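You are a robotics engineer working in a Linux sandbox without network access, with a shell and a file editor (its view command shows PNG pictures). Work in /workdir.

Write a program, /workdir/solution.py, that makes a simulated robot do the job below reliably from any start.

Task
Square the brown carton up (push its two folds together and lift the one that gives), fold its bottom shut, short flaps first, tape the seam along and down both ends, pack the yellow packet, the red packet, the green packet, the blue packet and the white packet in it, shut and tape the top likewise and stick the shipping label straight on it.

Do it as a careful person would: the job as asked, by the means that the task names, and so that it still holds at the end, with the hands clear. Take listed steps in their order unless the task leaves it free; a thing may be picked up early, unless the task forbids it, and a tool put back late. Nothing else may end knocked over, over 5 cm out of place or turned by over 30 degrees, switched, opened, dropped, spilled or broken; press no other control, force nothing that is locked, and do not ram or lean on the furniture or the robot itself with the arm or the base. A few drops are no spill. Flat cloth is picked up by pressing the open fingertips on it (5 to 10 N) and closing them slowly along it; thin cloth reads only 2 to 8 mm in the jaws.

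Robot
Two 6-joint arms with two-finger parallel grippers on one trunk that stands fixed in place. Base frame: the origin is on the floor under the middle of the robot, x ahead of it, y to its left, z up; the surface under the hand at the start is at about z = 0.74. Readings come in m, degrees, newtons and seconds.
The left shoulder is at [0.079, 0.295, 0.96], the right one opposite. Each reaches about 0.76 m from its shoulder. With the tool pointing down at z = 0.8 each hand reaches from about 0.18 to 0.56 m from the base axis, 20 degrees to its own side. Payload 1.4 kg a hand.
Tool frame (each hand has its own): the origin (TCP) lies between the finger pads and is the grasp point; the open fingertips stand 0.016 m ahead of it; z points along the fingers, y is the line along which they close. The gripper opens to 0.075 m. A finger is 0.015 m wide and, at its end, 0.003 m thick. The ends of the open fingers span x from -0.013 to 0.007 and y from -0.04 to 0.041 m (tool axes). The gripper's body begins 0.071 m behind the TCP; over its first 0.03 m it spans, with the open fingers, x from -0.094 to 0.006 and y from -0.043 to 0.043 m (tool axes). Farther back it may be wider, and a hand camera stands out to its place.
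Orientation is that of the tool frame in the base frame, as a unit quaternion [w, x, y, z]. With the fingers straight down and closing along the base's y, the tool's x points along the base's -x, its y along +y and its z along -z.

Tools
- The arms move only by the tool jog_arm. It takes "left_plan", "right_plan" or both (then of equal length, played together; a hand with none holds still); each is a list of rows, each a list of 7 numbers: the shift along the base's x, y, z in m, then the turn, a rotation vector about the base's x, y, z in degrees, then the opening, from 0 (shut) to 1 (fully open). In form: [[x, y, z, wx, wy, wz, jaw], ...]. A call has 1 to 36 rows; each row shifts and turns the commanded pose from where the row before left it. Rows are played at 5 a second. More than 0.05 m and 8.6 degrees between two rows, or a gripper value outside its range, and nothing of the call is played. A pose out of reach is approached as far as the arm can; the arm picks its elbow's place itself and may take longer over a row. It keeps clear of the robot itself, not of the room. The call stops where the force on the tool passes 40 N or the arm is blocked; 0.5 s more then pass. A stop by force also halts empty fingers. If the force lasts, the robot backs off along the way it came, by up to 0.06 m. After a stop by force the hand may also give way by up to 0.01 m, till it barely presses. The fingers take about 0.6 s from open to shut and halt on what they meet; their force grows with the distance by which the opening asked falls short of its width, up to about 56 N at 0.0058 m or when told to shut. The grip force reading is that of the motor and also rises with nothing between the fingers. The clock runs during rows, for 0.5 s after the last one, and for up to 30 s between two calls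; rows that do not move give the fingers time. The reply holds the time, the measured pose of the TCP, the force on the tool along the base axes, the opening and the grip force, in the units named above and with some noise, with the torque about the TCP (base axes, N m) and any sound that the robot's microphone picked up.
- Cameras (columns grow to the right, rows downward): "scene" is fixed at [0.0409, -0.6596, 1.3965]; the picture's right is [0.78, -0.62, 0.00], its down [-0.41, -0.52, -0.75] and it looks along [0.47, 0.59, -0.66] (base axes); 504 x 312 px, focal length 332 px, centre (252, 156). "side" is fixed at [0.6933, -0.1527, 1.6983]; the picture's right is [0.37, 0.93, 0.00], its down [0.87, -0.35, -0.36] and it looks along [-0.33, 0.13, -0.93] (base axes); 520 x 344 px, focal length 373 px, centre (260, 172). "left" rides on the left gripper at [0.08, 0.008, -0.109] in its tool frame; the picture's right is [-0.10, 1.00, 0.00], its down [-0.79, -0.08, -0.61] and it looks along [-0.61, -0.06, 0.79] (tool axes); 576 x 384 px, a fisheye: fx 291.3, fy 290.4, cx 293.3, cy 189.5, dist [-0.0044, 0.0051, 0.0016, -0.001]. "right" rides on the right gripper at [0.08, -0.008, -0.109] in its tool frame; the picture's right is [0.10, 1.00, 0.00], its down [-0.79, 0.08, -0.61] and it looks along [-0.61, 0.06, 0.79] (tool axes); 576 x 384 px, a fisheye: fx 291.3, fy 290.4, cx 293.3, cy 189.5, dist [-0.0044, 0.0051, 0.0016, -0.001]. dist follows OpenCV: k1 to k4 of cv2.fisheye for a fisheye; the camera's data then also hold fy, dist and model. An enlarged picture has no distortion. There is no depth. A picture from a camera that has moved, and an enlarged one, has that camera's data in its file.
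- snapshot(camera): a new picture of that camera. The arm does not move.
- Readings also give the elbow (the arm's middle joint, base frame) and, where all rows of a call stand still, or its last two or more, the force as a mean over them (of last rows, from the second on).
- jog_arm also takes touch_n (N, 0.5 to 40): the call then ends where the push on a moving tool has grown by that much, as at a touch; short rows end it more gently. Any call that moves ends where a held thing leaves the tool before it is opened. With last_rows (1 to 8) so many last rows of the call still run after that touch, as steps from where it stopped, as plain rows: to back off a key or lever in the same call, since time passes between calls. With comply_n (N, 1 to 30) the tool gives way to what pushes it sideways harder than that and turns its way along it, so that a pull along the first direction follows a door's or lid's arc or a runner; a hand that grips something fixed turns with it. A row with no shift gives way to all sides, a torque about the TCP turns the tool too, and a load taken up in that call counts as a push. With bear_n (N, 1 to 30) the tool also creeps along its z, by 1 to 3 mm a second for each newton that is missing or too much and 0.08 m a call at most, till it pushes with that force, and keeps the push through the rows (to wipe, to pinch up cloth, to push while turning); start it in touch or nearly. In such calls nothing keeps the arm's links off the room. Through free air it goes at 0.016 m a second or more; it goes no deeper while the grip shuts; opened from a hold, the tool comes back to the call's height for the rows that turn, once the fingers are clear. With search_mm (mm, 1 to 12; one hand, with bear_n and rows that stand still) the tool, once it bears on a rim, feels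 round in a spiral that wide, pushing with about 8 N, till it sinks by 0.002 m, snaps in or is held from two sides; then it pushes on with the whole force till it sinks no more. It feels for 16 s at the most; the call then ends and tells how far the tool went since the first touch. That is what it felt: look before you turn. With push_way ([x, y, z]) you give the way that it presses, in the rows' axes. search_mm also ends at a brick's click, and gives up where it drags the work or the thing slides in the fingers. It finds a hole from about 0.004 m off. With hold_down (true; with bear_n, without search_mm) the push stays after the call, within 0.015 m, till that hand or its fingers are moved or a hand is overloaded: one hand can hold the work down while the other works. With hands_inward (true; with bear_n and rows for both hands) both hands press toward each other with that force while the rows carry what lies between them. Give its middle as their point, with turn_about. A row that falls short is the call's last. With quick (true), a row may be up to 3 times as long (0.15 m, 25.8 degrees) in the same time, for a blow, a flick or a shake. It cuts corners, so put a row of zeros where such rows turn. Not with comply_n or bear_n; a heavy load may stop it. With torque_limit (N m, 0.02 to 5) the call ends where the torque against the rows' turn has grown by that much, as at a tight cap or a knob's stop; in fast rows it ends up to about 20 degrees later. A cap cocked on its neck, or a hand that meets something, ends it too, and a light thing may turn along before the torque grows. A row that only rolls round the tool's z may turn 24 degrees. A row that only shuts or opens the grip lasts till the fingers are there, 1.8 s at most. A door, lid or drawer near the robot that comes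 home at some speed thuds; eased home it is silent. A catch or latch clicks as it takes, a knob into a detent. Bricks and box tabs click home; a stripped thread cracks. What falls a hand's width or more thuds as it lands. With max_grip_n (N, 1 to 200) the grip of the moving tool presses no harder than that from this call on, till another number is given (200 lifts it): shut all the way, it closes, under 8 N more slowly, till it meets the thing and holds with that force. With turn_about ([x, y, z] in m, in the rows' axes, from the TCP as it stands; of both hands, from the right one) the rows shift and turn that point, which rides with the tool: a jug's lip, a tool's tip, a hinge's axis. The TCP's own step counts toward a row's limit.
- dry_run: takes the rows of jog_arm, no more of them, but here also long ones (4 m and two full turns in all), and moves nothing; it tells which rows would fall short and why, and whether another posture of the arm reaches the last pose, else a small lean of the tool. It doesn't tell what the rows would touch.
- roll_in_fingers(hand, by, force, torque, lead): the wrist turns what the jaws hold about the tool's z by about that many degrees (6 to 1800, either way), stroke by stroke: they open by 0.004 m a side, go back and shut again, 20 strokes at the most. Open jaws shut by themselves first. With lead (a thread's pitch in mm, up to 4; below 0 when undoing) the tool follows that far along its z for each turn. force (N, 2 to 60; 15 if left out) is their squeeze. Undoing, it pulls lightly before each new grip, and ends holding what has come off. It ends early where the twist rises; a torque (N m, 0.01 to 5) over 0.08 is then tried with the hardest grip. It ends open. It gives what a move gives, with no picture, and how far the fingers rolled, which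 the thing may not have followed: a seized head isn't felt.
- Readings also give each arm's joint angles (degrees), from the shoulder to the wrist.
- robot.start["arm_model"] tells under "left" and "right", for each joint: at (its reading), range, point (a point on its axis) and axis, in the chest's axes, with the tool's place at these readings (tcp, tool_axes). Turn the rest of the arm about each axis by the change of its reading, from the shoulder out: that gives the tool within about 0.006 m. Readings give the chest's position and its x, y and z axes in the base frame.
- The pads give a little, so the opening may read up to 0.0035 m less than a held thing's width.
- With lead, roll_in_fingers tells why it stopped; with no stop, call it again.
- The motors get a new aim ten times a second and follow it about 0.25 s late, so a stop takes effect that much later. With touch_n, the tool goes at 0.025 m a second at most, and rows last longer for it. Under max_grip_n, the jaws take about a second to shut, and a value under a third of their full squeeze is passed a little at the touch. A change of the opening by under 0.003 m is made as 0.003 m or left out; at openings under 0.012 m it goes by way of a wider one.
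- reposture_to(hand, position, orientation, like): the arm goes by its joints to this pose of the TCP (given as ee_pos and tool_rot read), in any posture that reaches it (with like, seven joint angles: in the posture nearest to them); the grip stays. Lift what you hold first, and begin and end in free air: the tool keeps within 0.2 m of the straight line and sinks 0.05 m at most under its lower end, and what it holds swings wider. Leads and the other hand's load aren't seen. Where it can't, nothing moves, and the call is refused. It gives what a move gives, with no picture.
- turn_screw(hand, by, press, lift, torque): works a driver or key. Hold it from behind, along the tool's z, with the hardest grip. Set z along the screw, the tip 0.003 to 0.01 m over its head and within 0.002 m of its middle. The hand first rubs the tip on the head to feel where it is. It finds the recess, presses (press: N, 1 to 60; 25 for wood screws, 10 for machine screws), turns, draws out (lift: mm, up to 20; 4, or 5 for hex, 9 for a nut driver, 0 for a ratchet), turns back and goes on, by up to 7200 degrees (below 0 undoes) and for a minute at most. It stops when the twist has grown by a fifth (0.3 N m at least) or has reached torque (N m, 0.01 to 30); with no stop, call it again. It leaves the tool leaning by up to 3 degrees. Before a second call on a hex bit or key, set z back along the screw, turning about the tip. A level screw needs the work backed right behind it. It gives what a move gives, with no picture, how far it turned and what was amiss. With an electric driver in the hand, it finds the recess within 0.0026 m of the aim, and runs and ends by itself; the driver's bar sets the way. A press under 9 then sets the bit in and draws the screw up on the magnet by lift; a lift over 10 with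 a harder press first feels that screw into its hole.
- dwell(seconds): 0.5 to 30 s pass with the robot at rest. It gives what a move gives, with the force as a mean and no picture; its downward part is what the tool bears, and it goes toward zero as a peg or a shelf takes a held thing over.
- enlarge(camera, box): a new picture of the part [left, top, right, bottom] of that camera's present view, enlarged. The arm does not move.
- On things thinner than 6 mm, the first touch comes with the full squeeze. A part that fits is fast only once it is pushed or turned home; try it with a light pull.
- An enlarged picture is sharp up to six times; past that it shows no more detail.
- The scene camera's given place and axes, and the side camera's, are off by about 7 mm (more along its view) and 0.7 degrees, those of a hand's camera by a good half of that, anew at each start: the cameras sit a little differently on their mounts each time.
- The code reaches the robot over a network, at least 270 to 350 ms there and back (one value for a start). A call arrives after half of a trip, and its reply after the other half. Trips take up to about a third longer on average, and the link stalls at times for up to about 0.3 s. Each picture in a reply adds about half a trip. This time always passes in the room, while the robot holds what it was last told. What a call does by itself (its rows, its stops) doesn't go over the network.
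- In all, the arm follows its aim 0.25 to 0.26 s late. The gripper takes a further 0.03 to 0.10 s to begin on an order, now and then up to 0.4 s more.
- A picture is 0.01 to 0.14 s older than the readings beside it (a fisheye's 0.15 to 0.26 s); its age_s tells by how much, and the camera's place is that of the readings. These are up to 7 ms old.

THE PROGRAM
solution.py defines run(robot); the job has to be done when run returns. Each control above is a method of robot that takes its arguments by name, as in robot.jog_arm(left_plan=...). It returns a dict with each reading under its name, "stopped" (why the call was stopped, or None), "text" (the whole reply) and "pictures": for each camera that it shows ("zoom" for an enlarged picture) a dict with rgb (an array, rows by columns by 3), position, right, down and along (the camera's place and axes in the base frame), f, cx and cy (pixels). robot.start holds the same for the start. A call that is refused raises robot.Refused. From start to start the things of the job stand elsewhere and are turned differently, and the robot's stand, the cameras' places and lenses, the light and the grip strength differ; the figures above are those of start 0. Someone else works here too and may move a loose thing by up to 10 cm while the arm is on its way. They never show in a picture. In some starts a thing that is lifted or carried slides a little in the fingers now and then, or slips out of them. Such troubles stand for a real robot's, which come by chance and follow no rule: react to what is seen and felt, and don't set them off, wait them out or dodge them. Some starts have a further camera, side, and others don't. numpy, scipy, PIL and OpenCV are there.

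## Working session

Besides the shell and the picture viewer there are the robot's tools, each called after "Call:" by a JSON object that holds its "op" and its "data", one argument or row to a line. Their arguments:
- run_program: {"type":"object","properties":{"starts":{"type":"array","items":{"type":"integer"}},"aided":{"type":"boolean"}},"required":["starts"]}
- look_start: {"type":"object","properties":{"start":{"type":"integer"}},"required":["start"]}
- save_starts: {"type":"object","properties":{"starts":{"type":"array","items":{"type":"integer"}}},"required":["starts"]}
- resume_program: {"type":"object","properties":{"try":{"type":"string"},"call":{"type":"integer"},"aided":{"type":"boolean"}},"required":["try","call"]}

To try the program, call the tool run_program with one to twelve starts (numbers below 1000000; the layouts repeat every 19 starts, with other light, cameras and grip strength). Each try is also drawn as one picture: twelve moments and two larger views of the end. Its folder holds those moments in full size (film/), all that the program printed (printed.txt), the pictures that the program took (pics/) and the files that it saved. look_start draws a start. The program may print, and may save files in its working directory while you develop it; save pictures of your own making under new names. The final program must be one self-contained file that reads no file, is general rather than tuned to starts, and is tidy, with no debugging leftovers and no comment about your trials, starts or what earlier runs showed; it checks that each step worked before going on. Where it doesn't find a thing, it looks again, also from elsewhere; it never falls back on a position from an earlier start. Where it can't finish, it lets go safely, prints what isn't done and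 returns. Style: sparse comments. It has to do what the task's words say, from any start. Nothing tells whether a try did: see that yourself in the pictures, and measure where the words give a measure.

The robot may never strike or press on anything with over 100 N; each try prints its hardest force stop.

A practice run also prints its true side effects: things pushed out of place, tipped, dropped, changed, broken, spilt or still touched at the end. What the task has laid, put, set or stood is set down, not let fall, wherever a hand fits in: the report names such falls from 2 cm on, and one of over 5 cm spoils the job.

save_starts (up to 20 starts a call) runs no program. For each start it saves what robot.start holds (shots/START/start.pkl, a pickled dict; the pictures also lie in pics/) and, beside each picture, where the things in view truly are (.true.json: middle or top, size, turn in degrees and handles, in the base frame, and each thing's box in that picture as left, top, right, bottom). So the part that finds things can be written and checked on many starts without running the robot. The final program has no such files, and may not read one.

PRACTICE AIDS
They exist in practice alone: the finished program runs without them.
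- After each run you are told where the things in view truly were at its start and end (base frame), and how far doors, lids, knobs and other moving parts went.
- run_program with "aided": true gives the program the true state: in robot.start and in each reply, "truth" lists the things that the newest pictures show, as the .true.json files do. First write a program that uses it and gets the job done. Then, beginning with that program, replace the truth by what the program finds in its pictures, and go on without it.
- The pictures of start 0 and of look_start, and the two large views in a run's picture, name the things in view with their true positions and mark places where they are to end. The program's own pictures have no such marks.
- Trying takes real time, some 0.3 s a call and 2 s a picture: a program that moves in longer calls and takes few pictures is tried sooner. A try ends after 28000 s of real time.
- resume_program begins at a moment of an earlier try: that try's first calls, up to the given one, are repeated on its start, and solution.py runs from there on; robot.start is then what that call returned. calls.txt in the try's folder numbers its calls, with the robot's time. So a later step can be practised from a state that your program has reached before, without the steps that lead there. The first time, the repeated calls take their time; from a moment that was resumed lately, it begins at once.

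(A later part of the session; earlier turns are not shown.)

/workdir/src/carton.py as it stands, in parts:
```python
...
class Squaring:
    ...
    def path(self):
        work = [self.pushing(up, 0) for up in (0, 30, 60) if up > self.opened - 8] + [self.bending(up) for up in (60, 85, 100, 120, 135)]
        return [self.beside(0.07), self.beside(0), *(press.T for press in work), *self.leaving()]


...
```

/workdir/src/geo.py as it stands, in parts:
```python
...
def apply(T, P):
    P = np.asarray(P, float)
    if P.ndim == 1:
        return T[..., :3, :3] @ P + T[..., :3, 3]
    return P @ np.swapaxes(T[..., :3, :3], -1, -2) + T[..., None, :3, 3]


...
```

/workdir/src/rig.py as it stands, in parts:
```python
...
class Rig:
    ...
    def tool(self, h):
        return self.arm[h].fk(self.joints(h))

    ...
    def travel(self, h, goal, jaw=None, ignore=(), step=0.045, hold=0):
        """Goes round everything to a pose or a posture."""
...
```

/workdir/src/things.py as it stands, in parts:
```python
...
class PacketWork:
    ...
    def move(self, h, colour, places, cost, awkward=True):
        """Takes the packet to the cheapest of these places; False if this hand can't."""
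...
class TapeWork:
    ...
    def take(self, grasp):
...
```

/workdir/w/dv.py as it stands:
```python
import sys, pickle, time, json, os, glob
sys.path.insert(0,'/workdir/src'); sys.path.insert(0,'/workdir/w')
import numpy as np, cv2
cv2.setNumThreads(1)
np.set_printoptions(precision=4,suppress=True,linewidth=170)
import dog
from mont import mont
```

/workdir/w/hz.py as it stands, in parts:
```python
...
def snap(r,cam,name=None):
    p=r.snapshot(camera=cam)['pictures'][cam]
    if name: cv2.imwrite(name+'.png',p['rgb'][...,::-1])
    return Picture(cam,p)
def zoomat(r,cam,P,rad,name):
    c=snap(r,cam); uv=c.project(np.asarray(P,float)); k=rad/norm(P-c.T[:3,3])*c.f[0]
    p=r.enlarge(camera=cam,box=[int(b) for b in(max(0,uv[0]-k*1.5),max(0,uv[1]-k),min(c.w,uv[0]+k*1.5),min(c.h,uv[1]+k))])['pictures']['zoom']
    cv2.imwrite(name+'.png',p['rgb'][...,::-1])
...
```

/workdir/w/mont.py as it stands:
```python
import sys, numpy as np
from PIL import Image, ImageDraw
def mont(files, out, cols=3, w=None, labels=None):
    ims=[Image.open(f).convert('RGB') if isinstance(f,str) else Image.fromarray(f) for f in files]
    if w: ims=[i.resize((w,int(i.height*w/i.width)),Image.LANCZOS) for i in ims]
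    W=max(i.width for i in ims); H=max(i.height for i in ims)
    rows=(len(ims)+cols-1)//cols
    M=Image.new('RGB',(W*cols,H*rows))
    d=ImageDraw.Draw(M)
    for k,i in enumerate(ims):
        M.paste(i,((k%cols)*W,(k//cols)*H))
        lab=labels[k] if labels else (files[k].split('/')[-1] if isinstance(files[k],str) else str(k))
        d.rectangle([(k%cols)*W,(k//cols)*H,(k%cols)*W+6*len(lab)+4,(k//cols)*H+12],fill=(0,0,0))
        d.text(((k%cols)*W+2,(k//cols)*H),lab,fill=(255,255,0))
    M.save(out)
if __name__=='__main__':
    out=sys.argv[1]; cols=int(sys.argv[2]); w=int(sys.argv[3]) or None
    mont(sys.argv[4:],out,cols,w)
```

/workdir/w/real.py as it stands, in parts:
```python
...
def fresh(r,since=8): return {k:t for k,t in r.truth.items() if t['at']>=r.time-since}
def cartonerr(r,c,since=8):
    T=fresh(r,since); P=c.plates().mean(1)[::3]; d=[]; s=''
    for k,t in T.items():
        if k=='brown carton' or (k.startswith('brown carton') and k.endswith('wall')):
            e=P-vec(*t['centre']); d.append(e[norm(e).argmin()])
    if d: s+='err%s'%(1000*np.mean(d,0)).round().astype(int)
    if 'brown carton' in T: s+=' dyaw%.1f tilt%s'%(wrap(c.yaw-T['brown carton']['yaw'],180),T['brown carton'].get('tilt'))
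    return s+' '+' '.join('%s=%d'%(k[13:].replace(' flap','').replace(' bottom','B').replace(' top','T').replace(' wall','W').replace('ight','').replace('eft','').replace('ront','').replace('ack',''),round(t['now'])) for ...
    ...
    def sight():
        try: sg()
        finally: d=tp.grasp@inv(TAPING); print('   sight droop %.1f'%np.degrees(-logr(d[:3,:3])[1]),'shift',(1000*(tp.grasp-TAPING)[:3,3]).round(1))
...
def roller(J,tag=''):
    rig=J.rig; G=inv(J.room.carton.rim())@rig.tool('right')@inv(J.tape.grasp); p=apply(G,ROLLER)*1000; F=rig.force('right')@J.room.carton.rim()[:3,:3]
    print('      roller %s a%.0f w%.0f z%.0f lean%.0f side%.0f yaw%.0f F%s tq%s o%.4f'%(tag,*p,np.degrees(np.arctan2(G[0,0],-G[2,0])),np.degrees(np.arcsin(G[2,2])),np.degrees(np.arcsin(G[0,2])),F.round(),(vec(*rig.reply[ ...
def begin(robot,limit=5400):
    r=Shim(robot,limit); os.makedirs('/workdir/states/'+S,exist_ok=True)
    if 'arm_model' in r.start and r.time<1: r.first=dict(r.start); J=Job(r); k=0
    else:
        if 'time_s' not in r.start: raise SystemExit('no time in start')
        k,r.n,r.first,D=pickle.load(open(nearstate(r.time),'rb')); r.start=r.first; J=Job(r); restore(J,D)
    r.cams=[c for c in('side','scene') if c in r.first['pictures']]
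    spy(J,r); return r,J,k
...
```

```bash
cd /workdir; for s in 0 1 6 7 8 9 10; do echo start $s; awk '/== step 3/,/== step 6/' runs/095_start$s/log.txt | grep -E 'fit|!!|>>' | sed 's/fit True //;s/cpu.*//;s/tilt[0-9]* //;s/[lr]W=[0-9]* //g;s/err//' | cut -c1-130 | head -9; done
```

```text
start 0
  #81 q0.92 (0.380 -0.187 -88 sh87 L e0 n0 f0) [ 1 -3 -2] dyaw0.8 bW=178 
!! TROUBLE squaring the carton : stopped in row 4 (right hand): the force on the tool passed its limit at 48 N (the readings are f
  #94 q0.90 (0.378 -0.184 -88 sh87 L e0 n0 f0) [-1  0 -2] dyaw0.6 bW=178 
  #98 q0.93 (0.379 -0.184 -89 sh87 L e0 n0 f0) [ 0  0 -2] dyaw0.4 bW=178 
!! TROUBLE squaring the carton : stopped in row 4 (right hand): the force on the tool passed its limit at 56 N (the readings are f
  #111 q0.87 (0.378 -0.186 -88 sh87 L e0 n0 f0) [-1 -2 -2] dyaw0.6 bW=178 
  #115 q0.94 (0.381 -0.184 -89 sh87 L e0 n0 f0) [ 2  0 -2] dyaw0.3 bW=178 
!! TROUBLE squaring the carton : stopped in row 4 (right hand): the force on the tool passed its limit at 56 N (the readings are f
  #128 q0.94 (0.379 -0.182 -88 sh87 L e0 n0 f0) [ 0  1 -2] dyaw0.6 bW=178 
start 1
  #62 q0.90 (0.352 -0.114 -90 sh87 L e0 n0 f0) [-3  1  1] dyaw-0.1 bW=178 
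  #76 q0.88 (0.353 -0.129 -91 sh8 L e0 n0 f0) [1 0 0] dyaw-0.4 bW=99 
  #87 q0.86 (0.345 -0.150 -95 sh-0 L e0 n0 f0) [-2  0 -1] dyaw-0.9 bW=91 
  #100 q0.73 (0.380 -0.187 -81 sh-0 L e0 n0 f0) [ 0 13  0] dyaw-0.3 bW=100 
  #111 q0.93 (0.405 -0.181 -42 sh12 S e0 n0 f0) [ 5  1 -1] dyaw0.3 bW=101 
  #122 q0.85 (0.373 -0.153 -39 sh0 S e60 n0 f0) [ 1  1 -1] dyaw-1.1 bW=92 lB=57 rB=12 
   >> 340s ['the right forearm leant on something, up to 11 N']
   >> 342s ['the right forearm leant on something, up to 11 N']
   >> 346s ['the right forearm leant on something, up to 12 N']
start 6
  #118 q0.90 (0.466 -0.284 -77 sh87 L e0 n0 f0) [ 3 -4  1] dyaw1.0 bW=178 
  #135 q0.92 (0.463 -0.328 -87 sh7 L e0 n0 f0) [ 1 -4 -1] dyaw0.1 bW=98 
  #148 q0.91 (0.463 -0.295 -89 sh7 L e0 n0 f0) [ 2 -3 -1] dyaw-0.1 bW=98 
  #159 q0.81 (0.414 -0.188 -41 sh-1 S e0 n0 f0) [ 2 -3 -1] dyaw1.5 bW=90 
  #170 q0.73 (0.418 -0.188 -41 sh0 S e65 n0 f0) [ 3 -2 -1] dyaw0.4 bW=91 lB=60 rB=61 
  #186 q0.87 (0.430 -0.206 -42 sh0 S e90 n90 f0) [ 5 -6 -1] dyaw-0.1 bW=91 fB=90 fT=3 lB=90 rB=90 
  #198 q0.64 (0.423 -0.211 -42 sh0 S e90 n90 f90) [ 0 -6 -1] dyaw0.3 bB=89 bW=92 fB=90 lB=90 rB=90 
start 7
  #91 q0.69 (0.279 -0.257 -93 sh87 L e0 n0 f0) [ 4 -6  1] dyaw0.9 bW=178 
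  #105 q0.69 (0.283 -0.262 -90 sh87 L e0 n0 f0) [  6 -10   1] dyaw1.8 bW=178 
  #119 q0.60 (0.278 -0.254 -91 sh80 L e0 n0 f0) [-4  3 11] dyaw-1.1 bW=178 
  #133 q0.64 (0.285 -0.262 -89 sh87 L e0 n0 f0) [ 2 -4  0] bW=178 
  #147 q0.71 (0.291 -0.268 -88 sh87 L e0 n0 f0) [ 2 -9  0] bW=178 
!! TROUBLE squaring the carton : the carton does not stay square ['square:178'] call 160
  #168 q0.84 (0.299 -0.308 -90 sh6 L e0 n0 f0) [ 4 -6  0] dyaw0.9 bW=98 
  #173 q0.89 (0.297 -0.310 -91 sh7 L e0 n0 f0) [ 2 -8 -1] dyaw-0.1 bW=98 
  #184 q0.74 (0.303 -0.337 -94 sh-0 L e0 n0 f0) [ 5 -8 -1] dyaw-0.6 bW=90 
start 8
  #72 q0.83 (0.352 -0.154 -88 sh87 L e0 n0 f0) [-1 -6  1] dyaw-0.2 bW=178 
  #86 q0.91 (0.354 -0.176 -95 sh10 L e0 n0 f0) [ 1 -5 -1] dyaw1.0 bW=100 
  #97 q0.79 (0.347 -0.195 -96 sh-1 L e0 n0 f0) [ 1 -4 -1] dyaw0.7 bW=91 
  #110 q0.72 (0.373 -0.213 -85 sh-1 L e0 n0 f0) [1 3 0] dyaw-0.3 bW=97 
  #122 q0.83 (0.398 -0.178 -42 sh12 S e0 n0 f0) [ 5 -5 -1] dyaw0.5 bW=100 
  #133 q0.74 (0.394 -0.178 -41 sh0 S e68 n0 f0) [ 1 -4 -1] dyaw-1.0 bW=92 lB=62 rB=63 
  #149 q0.84 (0.408 -0.193 -41 sh0 S e90 n90 f0) [ 5 -7 -1] dyaw0.7 bW=91 fB=88 fT=4 lB=90 rB=90 
  #161 q0.64 (0.401 -0.193 -38 sh0 S e90 n90 f90) [-2 -3 -1] dyaw3.9 bB=89 bW=92 fB=90 fT=6 lB=90 rB=90 
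start 9
  #72 q0.92 (0.366 -0.191 -79 sh87 L e0 n0 f0) [1 0 1] dyaw0.2 bW=178 
  #86 q0.86 (0.374 -0.209 -80 sh7 L e0 n0 f0) [ 5 -1 -1] dyaw-1.0 bW=98 
  #99 q0.91 (0.387 -0.223 -79 sh7 L e0 n0 f0) [ 2 -2 -1] dyaw0.0 bW=97 
  #110 q0.84 (0.394 -0.172 -42 sh10 S e0 n0 f0) [ 4  1 -1] dyaw0.1 bW=99 
  #121 q0.89 (0.396 -0.175 -41 sh0 S e66 n0 f0) [ 4  0 -1] dyaw-0.3 bW=92 lB=65 rB=63 
  #137 q0.88 (0.404 -0.176 -43 sh0 S e90 n90 f0) [ 8 -2 -1] dyaw0.5 bW=91 fB=90 lB=90 rB=90 
  #149 q0.65 (0.397 -0.174 -38 sh0 S e90 n90 f90) [ 2  3 -1] dyaw4.5 bB=90 bW=92 fB=90 lB=90 rB=90 
start 10
  #99 q0.85 (0.417 -0.147 -72 sh87 L e0 n0 f0) [-1 -1  1] dyaw0.2 bW=178 
  #113 q0.80 (0.423 -0.187 -82 sh7 L e0 n0 f0) [ 0 -2  0] dyaw-0.8 bW=99 
  #127 q0.87 (0.414 -0.149 -42 sh10 S e0 n0 f0) [ 3 -1 -1] dyaw0.4 bW=99 
  #138 q0.79 (0.412 -0.146 -43 sh0 S e68 n0 f0) [ 1  1 -1] dyaw-1.9 bW=92 lB=60 rB=63 
  #154 q0.89 (0.425 -0.146 -44 sh0 S e90 n90 f0) [ 6 -1 -1] dyaw0.4 bW=90 fB=90 lB=90 rB=90 
  #166 q0.75 (0.419 -0.151 -43 sh0 S e90 n90 f90) [ 0 -2 -1] dyaw0.5 bB=89 bW=91 fB=90 lB=90 rB=90 
```

```bash
cd /workdir; grep -n "out of reach" runs/095_start1/log.txt | tail -1 | cut -c180-400; sed -n '178,186p' runs/095_start1/calls.txt | cut -c1-260; echo; awk '/== step 2/,0' runs/095_start7/log.txt | sed 's/fit True //;s/cpu.*//;s/tilt[0-9]* //;s/[lr]W=[0-9]* //g;s/err//;s/[bflr]B=90 //g' | cut -c1-250 | grep -v roller | awk 'NR<=14 || NR>=22'| head -60
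```

```text
ees) ['fold:66', 'place_for:215', 'slide:199', 'travel_both:242', 'travel:226', 'play:113'] call 182
178 474.6 s snapshot
179 477.5 s jog_arm
180 477.8 s snapshot
181 480.5 s jog_arm
182 486.6 s jog_arm
183 486.9 s snapshot
184 487.4 s snapshot
185 489.6 s jog_arm
186 491.8 s jog_arm

== step 2 making room call 55 t139
  #58 see white True [ 0.483 -0.101] [ 2 -2  0] dyaw-0.5
!! TROUBLE making room : stopped in row 6 (left hand): the held thing left the tool; the commanded pose is now the measured one ['make_room:49', 'clear_away:119', 'move:105', 'set_down:75', 'travel:226', 'play:113'] call 62
   t158 l p[ 0.466 -0.018  0.874] e[0. 0. 0.] er0.0 F[ 5.1 -4.2  1.4] o0.0205 g0 q[ 42  51  55  59  95 -24]
   t158 r p[ 0.271 -0.471  0.999] e[ 1. -1. -1.] er1.1 F[ 0.3  0.  -0.2] o0.0549 g0 q[-32   7  94  79  89 -33]
  #70 q0.72 (0.275 -0.255 -94 sh87 L e0 n0 f0) [ 1 -4  1] dyaw-0.0 bW=178 
  #75 see white True [ 0.485 -0.094] [ 1 -5  0] dyaw0.4
  #77 see white True [ 0.486 -0.091] [ 2 -2  0] dyaw0.0
== step 3 squaring the carton call 87 t207
  #91 q0.69 (0.279 -0.257 -93 sh87 L e0 n0 f0) [ 4 -6  1] dyaw0.9 bW=178 
  #105 q0.69 (0.283 -0.262 -90 sh87 L e0 n0 f0) [  6 -10   1] dyaw1.8 bW=178 
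  #119 q0.60 (0.278 -0.254 -91 sh80 L e0 n0 f0) [-4  3 11] dyaw-1.1 bW=178 
  #133 q0.64 (0.285 -0.262 -89 sh87 L e0 n0 f0) [ 2 -4  0] bW=178 
  #147 q0.71 (0.291 -0.268 -88 sh87 L e0 n0 f0) [ 2 -9  0] bW=178 
== step 4 standing it up call 187 t548
  #197 q0.70 (0.347 -0.291 -89 sh-0 L e0 n0 f0) [ 4 -8 -1] dyaw1.2 bW=95 
  #207 q0.78 (0.357 -0.278 -90 sh-0 L e0 n0 f0) [3 2 0] dyaw-1.4 bW=97 
  #219 q0.88 (0.405 -0.192 -42 sh1 S e0 n0 f0) [ 4 -4 -1] dyaw0.5 bW=91 
   now (0.405 -0.192 -42 sh1 S e0 n0 f0) [ 4 -4 -1] dyaw0.5 bW=91 rW=89
== step 5 folding the bottom call 222 t654
  #230 q0.86 (0.408 -0.193 -42 sh0 S e67 n0 f0) [ 5 -3 -1] dyaw0.4 bW=91 lB=63 rB=63 
  #246 q0.97 (0.428 -0.205 -42 sh0 S e90 n90 f0) [10 -8 -1] dyaw0.3 bW=90 fT=2 
  #258 q0.56 (0.417 -0.206 -38 sh0 S e90 n90 f90) [ 1 -3 -1] dyaw3.6 bW=92 
   now (0.417 -0.206 -38 sh0 S e90 n90 f90) [ 1 -3 -1] dyaw3.6 bW=92 rW=88
== step 6 taping the bottom call 261 t763
  #263 see gun True [ 0.311 -0.571] [ 5 -6  0] dyaw0.4
   sight droop 0.9 shift [-1.8  0.   0. ]
   sight droop 0.0 shift [-2.3  0.  -0. ]
   >> 831s ['heard: snap']
  #292 q0.93 (0.439 -0.213 -36 sh0 S e90 n90 f90) [ 3 -5 -1] dyaw1.0 bW=92 
   on_top tape 1.00
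   now (0.439 -0.213 -36 sh0 S e90 n90 f90) [ 3 -5 -1] dyaw1.0 bW=92 rB=90
== step 7 turning it over call 295 t863
  #305 q0.83 (0.422 -0.169 -76 sh0 S e90 n90 f90) [ 2  1 -1] dyaw-0.4 bW=92 
  #315 q0.90 (0.421 -0.184 -74 sh0 S e90 n90 f90) [ 3 -8 -1] dyaw0.3 bW=92 
  #325 q0.90 (0.425 -0.188 -74 sh0 S e90 n90 f90) [ 6 -9 -1] dyaw0.5 bW=92 
!! TROUBLE turning it over : the carton is in no place to turn it over ['flip:56', 'flip:283', 'place_for:217', 'require:26'] call 325
   t937 l p[ 0.366 -0.069  1.04 ] e[ 4. -3. -2.] er0.9 F[-5.6  4.7 -3.6] o0.0750 g0 q[38 29 64 61 59 39]
   t937 r p[ 0.348 -0.316  1.063] e[-0. -4. -6.] er2.3 F[ 3.7 -3.3  1.9] o0.0749 g0 q[-32  -5 110  76  45  97]
  #333 q0.87 (0.425 -0.185 -74 sh0 S e90 n87 f96) [ 5 -6 -1] dyaw0.4 bW=92 
  #343 q0.90 (0.422 -0.187 -73 sh0 S e90 n87 f96) [ 3 -7 -1] dyaw-0.3 bW=92 
  #353 q0.90 (0.426 -0.188 -73 sh0 S e90 n87 f96) [ 5 -8 -1] dyaw0.4 bW=92 
  #363 q0.75 (0.422 -0.177 -74 sh0 S e90 n87 f96) [ 4 -1 -1] dyaw-0.2 bW=92 
!! TROUBLE turning it over : the carton is in no place to turn it over ['flip:56', 'flip:283', 'place_for:217', 'require:26'] call 363
   t1020 l p[ 0.37  -0.029  1.017] e[ 5. -5. -4.] er1.0 F[ 1.  -1.5 -2.5] o0.0750 g0 q[32 19 87 50 60 68]
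   t1020 r p[ 0.338 -0.241  1.035] e[ 2. -3. -2.] er0.6 F[3.6 0.  1.4] o0.0749 g0 q[12 -2 95 69 86 -5]
  #371 q0.87 (0.424 -0.177 -74 sh0 S e90 n88 f97) [ 5 -1 -1] dyaw0.0 bW=92 
  #381 q0.92 (0.421 -0.184 -73 sh0 S e90 n88 f97) [ 3 -5 -1] dyaw0.1 bW=92 
  #391 q0.91 (0.425 -0.186 -73 sh0 S e90 n88 f97) [ 5 -6 -1] dyaw0.7 bW=92 
  #401 q0.81 (0.425 -0.189 -74 sh0 S e90 n88 f97) [ 5 -8 -1] dyaw-0.7 bW=92 
!! TROUBLE turning it over : the carton is in no place to turn it over ['flip:56', 'flip:283', 'place_for:217', 'require:26'] call 401
   t1104 l p[ 0.375 -0.014  1.   ] e[ 5. -3. -3.] er1.0 F[ 1.  -1.2 -2.5] o0.0750 g0 q[31 17 92 45 63 59]
   t1104 r p[ 0.319 -0.27   1.045] e[ 2. -3. -2.] er0.6 F[5.2 0.2 3.7] o0.0749 g0 q[ 0 -3 94 77 80 14]
  #409 q0.84 (0.424 -0.184 -72 sh0 S e90 n90 f95) [ 4 -2 -1] dyaw0.6 bW=92 
   now (0.424 -0.184 -72 sh0 S e90 n90 f95) [ 4 -2 -1] dyaw0.6 bW=92 rW=88
STOPPED at step 7
```

```bash
cd /workdir; ls runs/095_start7/*.jpg | tr '\n' ' '; python3 w/mont.py m.png 2 900 runs/095_start7/step_2.jpg runs/095_start7/fit105.jpg runs/095_start7/step_6.jpg $(ls runs/095_start7/step_trouble*.jpg | tail -1)
```

```text
runs/095_start7/fit105.jpg runs/095_start7/fit119.jpg runs/095_start7/fit133.jpg runs/095_start7/fit147.jpg runs/095_start7/fit168.jpg runs/095_start7/fit173.jpg runs/095_start7/fit184.jpg runs/095_start7/fit197.jpg runs/095_start7/fit207.jpg runs/095_start7/fit219.jpg runs/095_start7/fit230.jpg runs/095_start7/fit246.jpg runs/095_start7/fit258.jpg runs/095_start7/fit292.jpg runs/095_start7/fit305.jpg runs/095_start7/fit315.jpg runs/095_start7/fit325.jpg runs/095_start7/fit333.jpg runs/095_start7/fit343.jpg runs/095_start7/fit353.jpg runs/095_start7/fit363.jpg runs/095_start7/fit371.jpg runs/095_start7/fit38.jpg runs/095_start7/fit381.jpg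 runs/095_start7/fit391.jpg runs/095_start7/fit401.jpg runs/095_start7/fit409.jpg runs/095_start7/fit70.jpg runs/095_start7/fit91.jpg runs/095_start7/step_0.jpg runs/095_start7/step_1.jpg runs/095_start7/step_2.jpg runs/095_start7/step_3.jpg runs/095_start7/step_4.jpg runs/095_start7/step_5.jpg runs/095_start7/step_6.jpg runs/095_start7/step_7.jpg runs/095_start7/step_trouble160.jpg runs/095_start7/step_trouble325.jpg runs/095_start7/step_trouble363.jpg runs/095_start7/step_trouble401.jpg runs/095_start7/step_trouble62.jpg 
```

View /workdir/m.png

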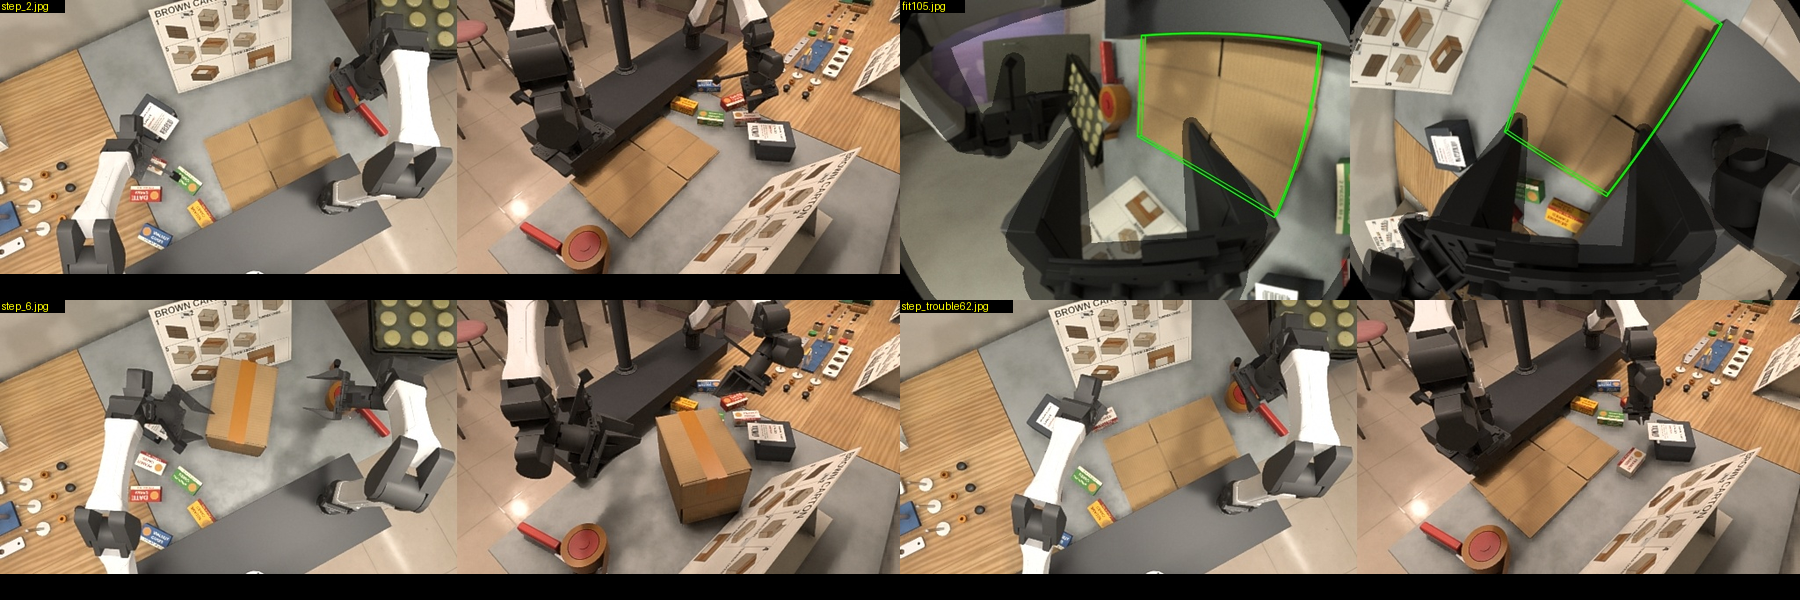

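```bash
cd /workdir; for s in 10 8 9 6; do echo start $s; awk '/== step 6/,/== step 7/' runs/095_start$s/log.txt | grep -E 'roller (right end|left end|cut)|sight|!!|>>|see gun' | sed 's/cpu.*//;s/  */ /g;s/roller //' | cut -c1-170 | head -$([ $s = 10 ] && echo 26 || echo 9); done; grep -A1 "== step 15" runs/095_start8/log.txt >/dev/null; awk '/== step 15/,/== step 16/' runs/095_start8/log.txt | grep -E 'roller (right end|left end|cut)|sight|!!|>>|see gun' | sed 's/cpu.*//;s/  */ /g;s/roller //' | cut -c1-170 | head -16
```

```text
start 10
 #171 see gun True [ 0.563 -0.417] err[1 2 0] dyaw-0.1
 sight droop 6.5 shift [3. 0. 0.]
 right end [] a140 w2 z20 lean-2 side-1 yaw1 F[-9. -4. -8.] tq[0.06 0.02 0.08] o0.0218
 sight droop 5.2 shift [2.4 0. 0. ]
 right end [] a139 w-7 z18 lean-3 side-1 yaw1 F[-8. -4. -8.] tq[ 0.09 -0.02 0.05] o0.0218
 sight droop 5.3 shift [2.3 0. 0. ]
 right end [rip] a139 w13 z20 lean-3 side-1 yaw1 F[-8. -5. -9.] tq[ 0.08 -0. 0.07] o0.0218
!! TROUBLE taping the bottom : the tape does not take on the right end ['seal:75', 'tape:333'] call 188
 >> 502s ['heard: snap']
 #214 see gun True [ 0.557 -0.424] err[-1 0 0] dyaw-0.3
 sight droop 3.9 shift [1.6 0. 0. ]
 right end [rip] a139 w4 z19 lean-2 side-1 yaw0 F[-8. -4. -9.] tq[ 0.1 -0.06 0.06] o0.0218
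 sight droop 4.0 shift [ 1.6 0. -0. ]
 >> 587s ['heard: snap']
 right end [snap] a140 w-5 z18 lean-2 side-1 yaw1 F[-8. -4. -8.] tq[ 0.05 -0.01 0.09] o0.0218
 sight droop 4.0 shift [ 1.6 0. -0. ]
 right end [rip] a140 w13 z17 lean-2 side-1 yaw0 F[ -6. -4. -10.] tq[ 0.06 -0.09 0.06] o0.0218
!! TROUBLE taping the bottom : the tape does not take on the right end ['seal:75', 'tape:333'] call 231
 >> 612s ['heard: snap']
 #257 see gun True [ 0.558 -0.423] err[0 0 0] dyaw-0.3
 sight droop 3.2 shift [ 2.5 0. -0. ]
 right end [rip] a139 w2 z18 lean-3 side-1 yaw1 F[-8. -4. -9.] tq[0.11 0. 0.04] o0.0218
 sight droop 3.2 shift [ 2.5 0. -0. ]
 >> 695s ['heard: snap, rip']
 right end [snap, rip] a138 w-7 z17 lean-2 side-1 yaw1 F[-6. -3. -8.] tq[ 0.09 -0.01 0.06] o0.0218
 sight droop 3.2 shift [ 2.5 0. -0. ]
start 8
 #166 see gun True [ 0.378 -0.473] err[ 2 -2 0] dyaw0.7
 sight droop 5.5 shift [1.3 0. 0. ]
 right end [rip, rip] a143 w-2 z22 lean-2 side-1 yaw1 F[-10. -2. -9.] tq[ 0.12 -0.01 0.02] o0.0217
 sight droop 3.9 shift [0.2 0. 0. ]
 >> 509s ['heard: snap, rip, rip, rip']
 left end [] a-115 w-11 z-46 lean50 side1 yaw-3 F[-4. -1. 0.] tq[-0.04 0.7 -0.08] o0.0217
 >> 521s ['heard: snap']
 cut [snap] a-168 w-3 z-40 lean30 side0 yaw1 F[ 3. -2. -9.] tq[0.04 0.24 0.1 ] o0.0217
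!! TROUBLE taping the bottom : the tape does not take on the left end ['seal:75', 'tape:344', 'require:26'] call 191
start 9
 #154 see gun True [ 0.504 -0.504] err[3 3 0] dyaw0.4
 sight droop 3.0 shift [0.3 0. 0. ]
 right end [rip, rip] a142 w-1 z19 lean-2 side-1 yaw1 F[-10. -3. -10.] tq[ 0.11 -0.08 0.09] o0.0218
 sight droop 1.9 shift [-0.5 0. 0. ]
 left end [rip, rip] a-119 w-7 z-49 lean49 side0 yaw-3 F[-5. -2. -0.] tq[ 0. 0.78 -0.11] o0.0218
 >> 474s ['heard: snap']
 cut [snap] a-165 w-4 z-41 lean31 side1 yaw0 F[ 3. -3. -8.] tq[-0.01 0.19 0.07] o0.0218
start 6
 #203 see gun True [ 0.404 -0.578] err[ 1 -2 0] dyaw-0.4
 sight droop 4.3 shift [1.7 0. 0. ]
 right end [rip, rip] a138 w2 z24 lean-2 side-1 yaw1 F[-10. -2. -9.] tq[0.08 0. 0.09] o0.0218
 sight droop 3.3 shift [1. 0. 0.]
 left end [rip, rip] a-125 w-4 z-49 lean49 side0 yaw-3 F[-6. -2. 1.] tq[-0.11 0.93 -0.12] o0.0218
 >> 575s ['heard: snap']
 cut [snap] a-171 w0 z-38 lean30 side-0 yaw1 F[ 2. -2. -9.] tq[0.13 0.23 0.13] o0.0218
 #472 see gun True [ 0.371 -0.482] err[ 1 -4 0] dyaw0.1
 sight droop -2.2 shift [-3. 0. -0.]
 right end [rip, rip] a144 w-2 z13 lean-3 side-1 yaw1 F[ 0. 1. -9.] tq[ 0.08 -0.02 0.08] o0.0220
 sight droop -2.3 shift [-2.8 0. 0. ]
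 >> 1334s ['heard: rip, rip, snap, rip']
 left end [rip, rip, snap, rip] a-124 w-5 z-58 lean48 side1 yaw-1 F[-7. -0. 2.] tq[-0.24 0.99 -0.04] o0.0220
 >> 1340s ['heard: snap, rip, snap']
 cut [snap, rip, snap] a-169 w-1 z-41 lean30 side-1 yaw1 F[ 0. 0. -11.] tq[0.16 0.27 0.08] o0.0220
```

```bash
cd /workdir; ls runs/095_start10/ | grep -E 'trouble|fit(1[6-9]|2)' | tr '\n' ' '; grep -E '^  #(19|20|21|23|24|25|28|29)[0-9] fit' runs/095_start10/log.txt | sed 's/fit True //;s/cpu.*//;s/tilt[0-9]* //;s/[lr]W=[0-9]* //g;s/err//;s/[bflr]B=90 //g'; python3 - <<'E'
import cv2,glob,numpy as np
fs=sorted(glob.glob('/workdir/runs/095_start10/pics/*_right.png'))
L=[f for f in fs]; print(len(L)); 
import json
print([f.split('/')[-1][:3] for f in L[20:]])
E
python3 w/mont.py m.png 2 900 runs/095_start10/step_trouble188.jpg runs/095_start10/step_trouble231.jpg runs/095_start10/fit196.jpg $(ls runs/095_start10/fit2*.jpg | tail -1) 2>&1 | tail -1
```

```text
fit166.jpg fit166.pkl fit201.jpg fit201.pkl fit206.jpg fit206.pkl fit212.jpg fit212.pkl fit244.jpg fit244.pkl fit249.jpg fit249.pkl fit255.jpg fit255.pkl fit287.jpg fit287.pkl step_trouble188.jpg step_trouble231.jpg step_trouble274.jpg   #201 q0.88 (0.417 -0.141 -45 sh0 S e90 n54 f53) [ 4 -1 -1] dyaw0.3 bB=52 bW=91 fB=53 lB=88 rB=88 
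  #206 q0.93 (0.416 -0.144 -45 sh0 S e90 n90 f53) [ 3 -5 -1] dyaw-0.5 bB=52 bW=91 
  #212 q0.66 (0.413 -0.143 -45 sh0 S e90 n90 f90) [ 1 -2 -1] dyaw0.4 bW=91 
  #244 q0.85 (0.409 -0.136 -46 sh0 S e90 n55 f54) [ 2  1 -1] dyaw-0.1 bB=53 bW=91 fB=53 lB=88 rB=88 
  #249 q0.95 (0.410 -0.137 -46 sh0 S e90 n90 f54) [ 3 -1 -1] dyaw0.1 bB=53 bW=91 
  #255 q0.74 (0.408 -0.138 -46 sh0 S e90 n90 f90) [ 1 -1 -1] dyaw0.4 bW=91 
  #287 q0.91 (0.404 -0.133 -47 sh0 S e90 n53 f58) [ 3 -1 -1] dyaw-0.1 bB=53 bW=90 fB=53 lB=88 rB=88 
33
['236', '248', '251', '257', '261', '266', '282', '294', '296', '303', '307', '311', '328']
FileNotFoundError: [Errno 2] No such file or directory: 'runs/095_start10/fit196.jpg'
```

```bash
cd /workdir; ls runs/095_start10/pics | tail -42 | tr '\n' ' '; python3 w/mont.py m.png 2 900 runs/095_start10/step_trouble188.jpg runs/095_start10/step_trouble274.jpg runs/095_start10/fit244.jpg runs/095_start10/fit287.jpg 2>&1 | tail -1
```

```text
251_right.json 251_right.png 257_right.json 257_right.png 261_right.json 261_right.png 266_right.json 266_right.png 270_side.json 270_side.png 271_scene.json 271_scene.png 280_left.json 280_left.png 282_right.json 282_right.png 288_left.json 288_left.png 292_left.json 292_left.png 294_right.json 294_right.png 296_right.json 296_right.png 303_right.json 303_right.png 307_right.json 307_right.png 311_right.json 311_right.png 316_side.json 316_side.png 317_scene.json 317_scene.png 326_left.json 326_left.png 328_right.json 328_right.png 329_side.json 329_side.png 330_scene.json 330_scene.png 
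```

View /workdir/m.png

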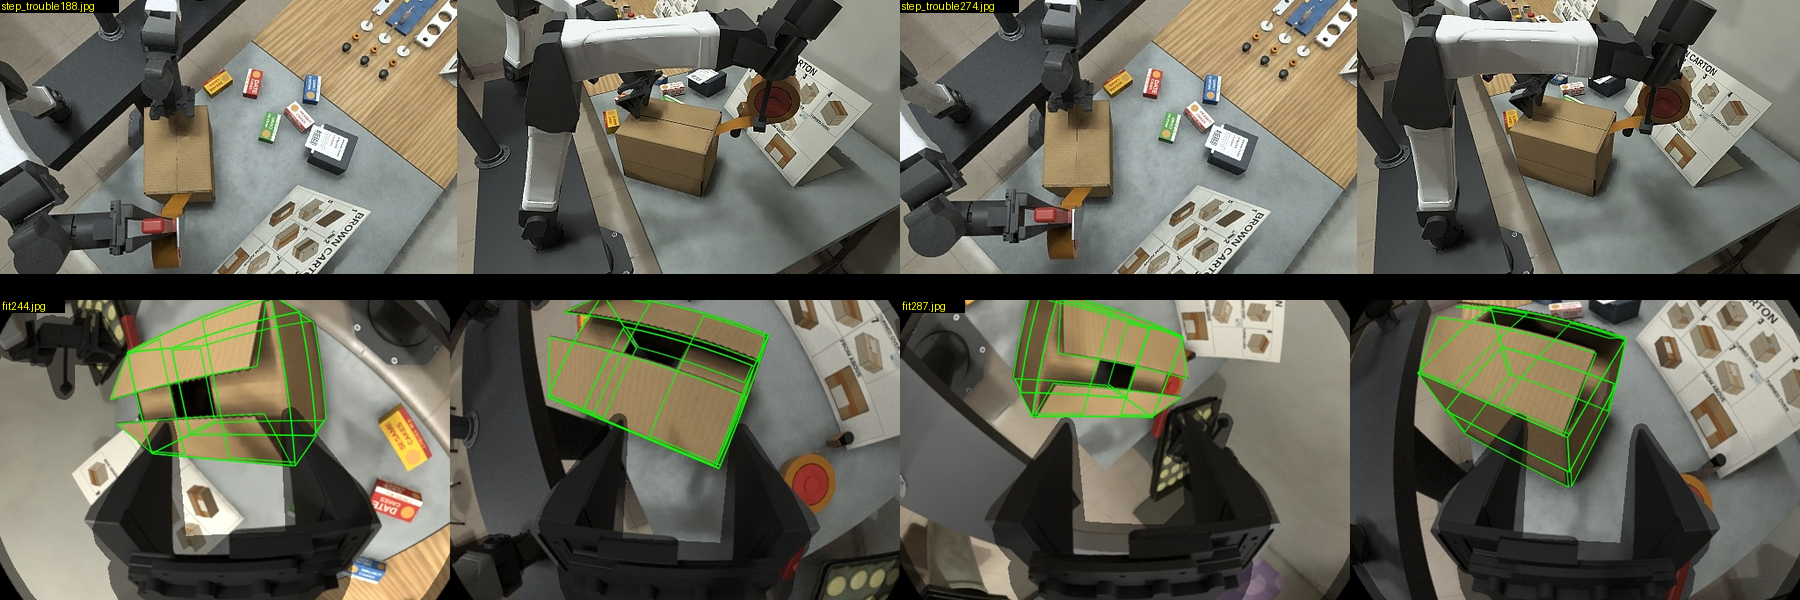

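```bash
cd /workdir; grep '== step 6' runs/095_start10/log.txt; cat > solution.py <<'E'
import sys; sys.path.insert(0,'/workdir/w')
import real
from real import *
def run(robot):
    r,J,k=real.begin(robot); rig,room,tp=J.rig,J.room,J.tape; c=room.carton
    tp.take(TAPING)
    rig.travel('right',tp.roller(c,*STROKES['ready'][0]).T,hold=1); tp.sight()
    def row(*a,aside=0):
        rig.heard.clear(); rig.move('right',tp.roller(c,*a,aside=aside),step=.008,turn=4)
        snap(r,'scene'); snap(r,'side'); t=fresh(r,1.5); g=t.get('red tape gun')
        roller(J,str(a)+str(rig.heard)); print('          ',cartonerr(r,c,1.5)[:40],g and ((apply(inv(c.rim()),g['centre'])*1000).round(),g.get('tilt'),round(g['yaw']-c.yaw)),'model',(apply(inv(c.rim())@rig.tool('right')@inv(tp.grasp),0*Z)*1000).round())
    row(.165,-.052,-3); row(.14,-.052,-3)
    for push in (6.5,):
        for z in (-.052,-.052,-.042,-.032,-.022,-.01,-.01): row(.136,z,-3,push)
    zoomat(r,'scene',apply(c.rim(),(.13,0,-.02)),.1,'z1.png')
    for z in (-.022,-.032,-.042,-.052): row(.136,z,-3,8.5)
    zoomat(r,'scene',apply(c.rim(),(.13,0,-.02)),.1,'z2.png')
E
grep -n "def zoomat" -A8 w/hz.py
```

```text
== step 6 taping the bottom call 169 t438
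35:def zoomat(r,cam,P,rad,name):
36-    c=snap(r,cam); uv=c.project(np.asarray(P,float)); k=rad/norm(P-c.T[:3,3])*c.f[0]
37-    p=r.enlarge(camera=cam,box=[int(b) for b in(max(0,uv[0]-k*1.5),max(0,uv[1]-k),min(c.w,uv[0]+k*1.5),min(c.h,uv[1]+k))])['pictures']['zoom']
38-    cv2.imwrite(name+'.png',p['rgb'][...,::-1])
39-def tell(r,word,cams=('side','scene')):
40-    for c in cams: snap(r,c)
41-    for k,t in r.truth.items():
42-        if any(w in k for w in word.split('|')) and t['at']>r.time-3: print('    ',{a:b for a,b in t.items() if a not in('box','at')})
```

Call:
{"op": "resume_program", "data": {
  "try": "095_start10",
  "call": 169,
  "aided": true
}}

```text
start 10: the program ran to its end; ended at 491 s after 51 calls; force stops 0; side effects: ct carton back bottom is still touched; ct carton front bottom is still touched; ct gun is still touched; picture: runs/096_start10/film.png
truly, at the start (base frame, m): brown carton middle [0.392, -0.066, 0.742], turned -72.0 degrees; yellow packet middle [0.336, 0.105, 0.757], turned -1.0 degrees; brown carton inside top [0.349, -0.079, 0.828], turned -72.0 degrees; red packet middle [0.393, 0.21, 0.757], turned -61.0 degrees; green packet middle [0.54, 0.125, 0.757], turned 115.0 degrees; blue packet middle [0.556, 0.329, 0.757], turned 123.0 degrees; white packet middle [0.61, -0.027, 0.757], turned -96.0 degrees; shipping label middle [0.709, 0.185, 0.815], turned -72.0 degrees; brown carton left bottom flap middle [0.295, -0.06, 0.749], turned to 0.0 degrees (shut 90.0, open 0.0); brown carton front bottom flap middle [0.302, -0.094, 0.742], turned to 0.0 degrees (shut 90.0, open 0.0); brown carton left wall middle [0.381, -0.032, 0.749], turned to 2.0 degrees (shut 90.0, open 0.0); brown carton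 left top flap middle [0.467, -0.005, 0.749], turned to 0.0 degrees (shut 90.0, open 0.0); brown carton back bottom flap middle [0.354, -0.256, 0.752], turned to 0.0 degrees (shut 90.0, open 0.0); brown carton front top flap middle [0.481, -0.037, 0.742], turned to 0.0 degrees (shut 90.0, open 0.0); brown carton back wall middle [0.444, -0.227, 0.752], turned to 178.0 degrees (shut 90.0, open 0.0); brown carton back top flap middle [0.533, -0.199, 0.752], turned to 0.0 degrees (shut 90.0, open 0.0)
truly, at the end (base frame, m): brown carton middle [0.357, -0.211, 0.876], turned -44.0 degrees; yellow packet middle [0.303, 0.128, 0.757], turned -99.0 degrees; brown carton inside top [0.417, -0.148, 0.921], turned -44.0 degrees; red packet middle [0.393, 0.21, 0.757], turned -61.0 degrees; green packet middle [0.54, 0.125, 0.757], turned 115.0 degrees; blue packet middle [0.556, 0.329, 0.757], turned 123.0 degrees; white packet middle [0.587, 0.219, 0.757], turned -9.0 degrees; shipping label middle [0.709, 0.185, 0.815], turned -72.0 degrees; brown carton left bottom flap middle [0.361, -0.096, 0.923], turned to 90.0 degrees (shut 90.0, open 0.0); red tape gun middle [0.553, -0.282, 1.021], turned -150.0 degrees; brown carton left wall middle [0.33, -0.065, 0.876], turned to 88.8 degrees (shut 90.0, open 0.0); brown carton back bottom flap middle [0.449, -0.119, 0.928], turned to 89.4 degrees (shut 90.0, open 0.0); brown carton front bottom flap middle [0.386, -0.18, 0.927], turned to 90.3 degrees (shut 90.0, open 0.0); brown carton back wall middle [0.479, -0.088, 0.876], turned to 91.2 degrees (shut 90.0, open 0.0); brown carton left top flap middle [0.33, -0.065, 0.786], turned to -0.0 degrees (shut 90.0, open 0.0); brown carton right bottom flap middle [0.475, -0.203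, 0.923], turned to 90.0 degrees (shut 90.0, open 0.0)
truly, parts that move: brown carton left bottom flap turns from 90 (shut) to 0 (open) degrees: 0 at the start, 0 to 114.4 on the way, 90 at the end; brown carton front bottom flap turns from 90 (shut) to 0 (open) degrees: 0 at the start, -1.5 to 90.3 on the way, 90.3 at the end; brown carton left wall turns from 90 (shut) to 0 (open) degrees: 2 at the start, 2 to 135 on the way, 88.8 at the end; brown carton left top flap turns from 90 (shut) to 0 (open) degrees: 0 at the start, 0 to 0 on the way, -0 at the end; brown carton back bottom flap turns from 90 (shut) to 0 (open) degrees: 0 at the start, -8.1 to 89.4 on the way, 89.4 at the end; brown carton front top flap turns from 90 (shut) to 0 (open) degrees: 0 at the start, -0.1 to 3.5 on the way, 3.5 at the end; brown carton back wall turns from 90 (shut) to 0 (open) degrees: 178 at the start, 45 to 178 on the way, 91.2 at the end; brown carton back top flap turns from 90 (shut) to 0 (open) degrees: 0 at the start, -1.9 to 2.8 on the way, -1.9 at the end
```

```bash
cd /workdir; ./lc . . 60 200; cd $(./last); python3 ../../w/mont.py /workdir/m.png 2 450 z1.png.png z2.png.png
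```

```text
state /workdir/states/10/437.8.pkl 437.8
 #171 see gun True [ 0.563 -0.417] err[1 2 0] dyaw0.0
 sight droop 6.9 shift [2.8 0. 0. ]
 roller (0.165, -0.052, -3)[] a156 w-2 z-50 lean-5 side0 yaw0 F[ 4. 1. -2.] tq[0.01 0.31 0.05] o0.0218
 err[ 0 -1 -1] dyaw0.5 bB=89 bW=91 (array([217., -3., 86.]), 85, -130) model [217. -1. 85.]
 roller (0.14, -0.052, -3)[] a136 w-3 z-52 lean-4 side0 yaw1 F[ 9. 3. -2.] tq[0. 0.11 0.09] o0.0218
 err[ 0 -1 -1] dyaw0.5 bB=89 bW=91 (array([194., -2., 84.]), 85, -123) model [195. -1. 83.]
 roller (0.136, -0.052, -3, 6.5)[] a130 w-2 z-52 lean-4 side-0 yaw1 F[13. 2. -2.] tq[-0.21 -0.93 -0.07] o0.0218
 err[ 0 -1 -1] dyaw0.5 bB=89 bW=91 (array([190., -3., 86.]), 85, -115) model [188. -2. 84.]
 roller (0.136, -0.052, -3, 6.5)[] a129 w-2 z-52 lean-4 side-0 yaw1 F[11. 3. -3.] tq[-0.16 -0.89 -0.09] o0.0218
 err[ 0 -1 -1] dyaw0.5 bB=89 bW=91 (array([190., -3., 86.]), 85, -115) model [188. -2. 84.]
 roller (0.136, -0.042, -3, 6.5)[] a130 w-1 z-43 lean-3 side-0 yaw1 F[ 6. 1. -9.] tq[ 0.01 -1.05 -0.07] o0.0218
 err[ 0 -1 -1] dyaw0.5 bB=89 bW=91 (array([190., -2., 94.]), 85, -114) model [188. -1. 93.]
 roller (0.136, -0.032, -3, 6.5)[] a130 w-1 z-33 lean-3 side-1 yaw2 F[ 6. 0. -8.] tq[-0.02 -1. -0.07] o0.0218
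 err[ 0 -1 -1] dyaw0.5 bB=89 bW=91 (array([190., -2., 104.]), 85, -114) model [188. -0. 102.]
 roller (0.136, -0.022, -3, 6.5)[] a130 w-0 z-23 lean-3 side-1 yaw2 F[ 6. 0. -8.] tq[-0.04 -1.05 -0.04] o0.0218
 err[ 0 -1 -1] dyaw0.5 bB=89 bW=91 (array([190., -2., 114.]), 85, -114) model [188. 0. 113.]
 roller (0.136, -0.01, -3, 6.5)[] a130 w-0 z-10 lean-3 side-1 yaw2 F[ 4. 0. -9.] tq[-0.01 -1.07 -0.08] o0.0218
 err[ 0 -1 -1] dyaw0.5 bB=89 bW=91 (array([190., -2., 128.]), 85, -114) model [188. 0. 126.]
 roller (0.136, -0.01, -3, 6.5)[] a130 w-0 z-9 lean-3 side-1 yaw2 F[ 8. 2. -8.] tq[-0.03 -1.02 -0.05] o0.0218
 err[ 0 -1 -1] dyaw0.5 bB=89 bW=91 (array([190., -2., 128.]), 85, -114) model [188. 0. 126.]
 roller (0.136, -0.022, -3, 8.5)[] a128 w-1 z-20 lean-4 side-1 yaw2 F[ 9. 1. -4.] tq[-0.12 -1.17 -0.17] o0.0218
 err[ 0 -1 -1] dyaw0.5 bB=89 bW=91 (array([189., -3., 118.]), 85, -112) model [186. -0. 116.]
 roller (0.136, -0.032, -3, 8.5)[] a127 w-0 z-29 lean-3 side-1 yaw2 F[13. 2. -1.] tq[-0.17 -1.18 -0.1 ] o0.0218
 err[ 0 -1 -1] dyaw0.5 bB=89 bW=91 (array([188., -2., 110.]), 86, -111) model [186. 0. 107.]
 roller (0.136, -0.042, -3, 8.5)[] a127 w-0 z-37 lean-3 side-1 yaw2 F[ 9. 1. -2.] tq[-0.16 -1.16 -0.11] o0.0218
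 err[ 0 -1 -1] dyaw0.5 bB=89 bW=91 (array([188., -2., 102.]), 86, -110) model [185. -0. 98.]
 roller (0.136, -0.052, -3, 8.5)[] a127 w-0 z-46 lean-3 side-1 yaw2 F[ 8. 0. -1.] tq[-0.12 -1.16 -0.11] o0.0218
 err[ 0 -1 -1] dyaw0.5 bB=89 bW=91 (array([188., -3., 92.]), 86, -107) model [185. -0. 90.]
```

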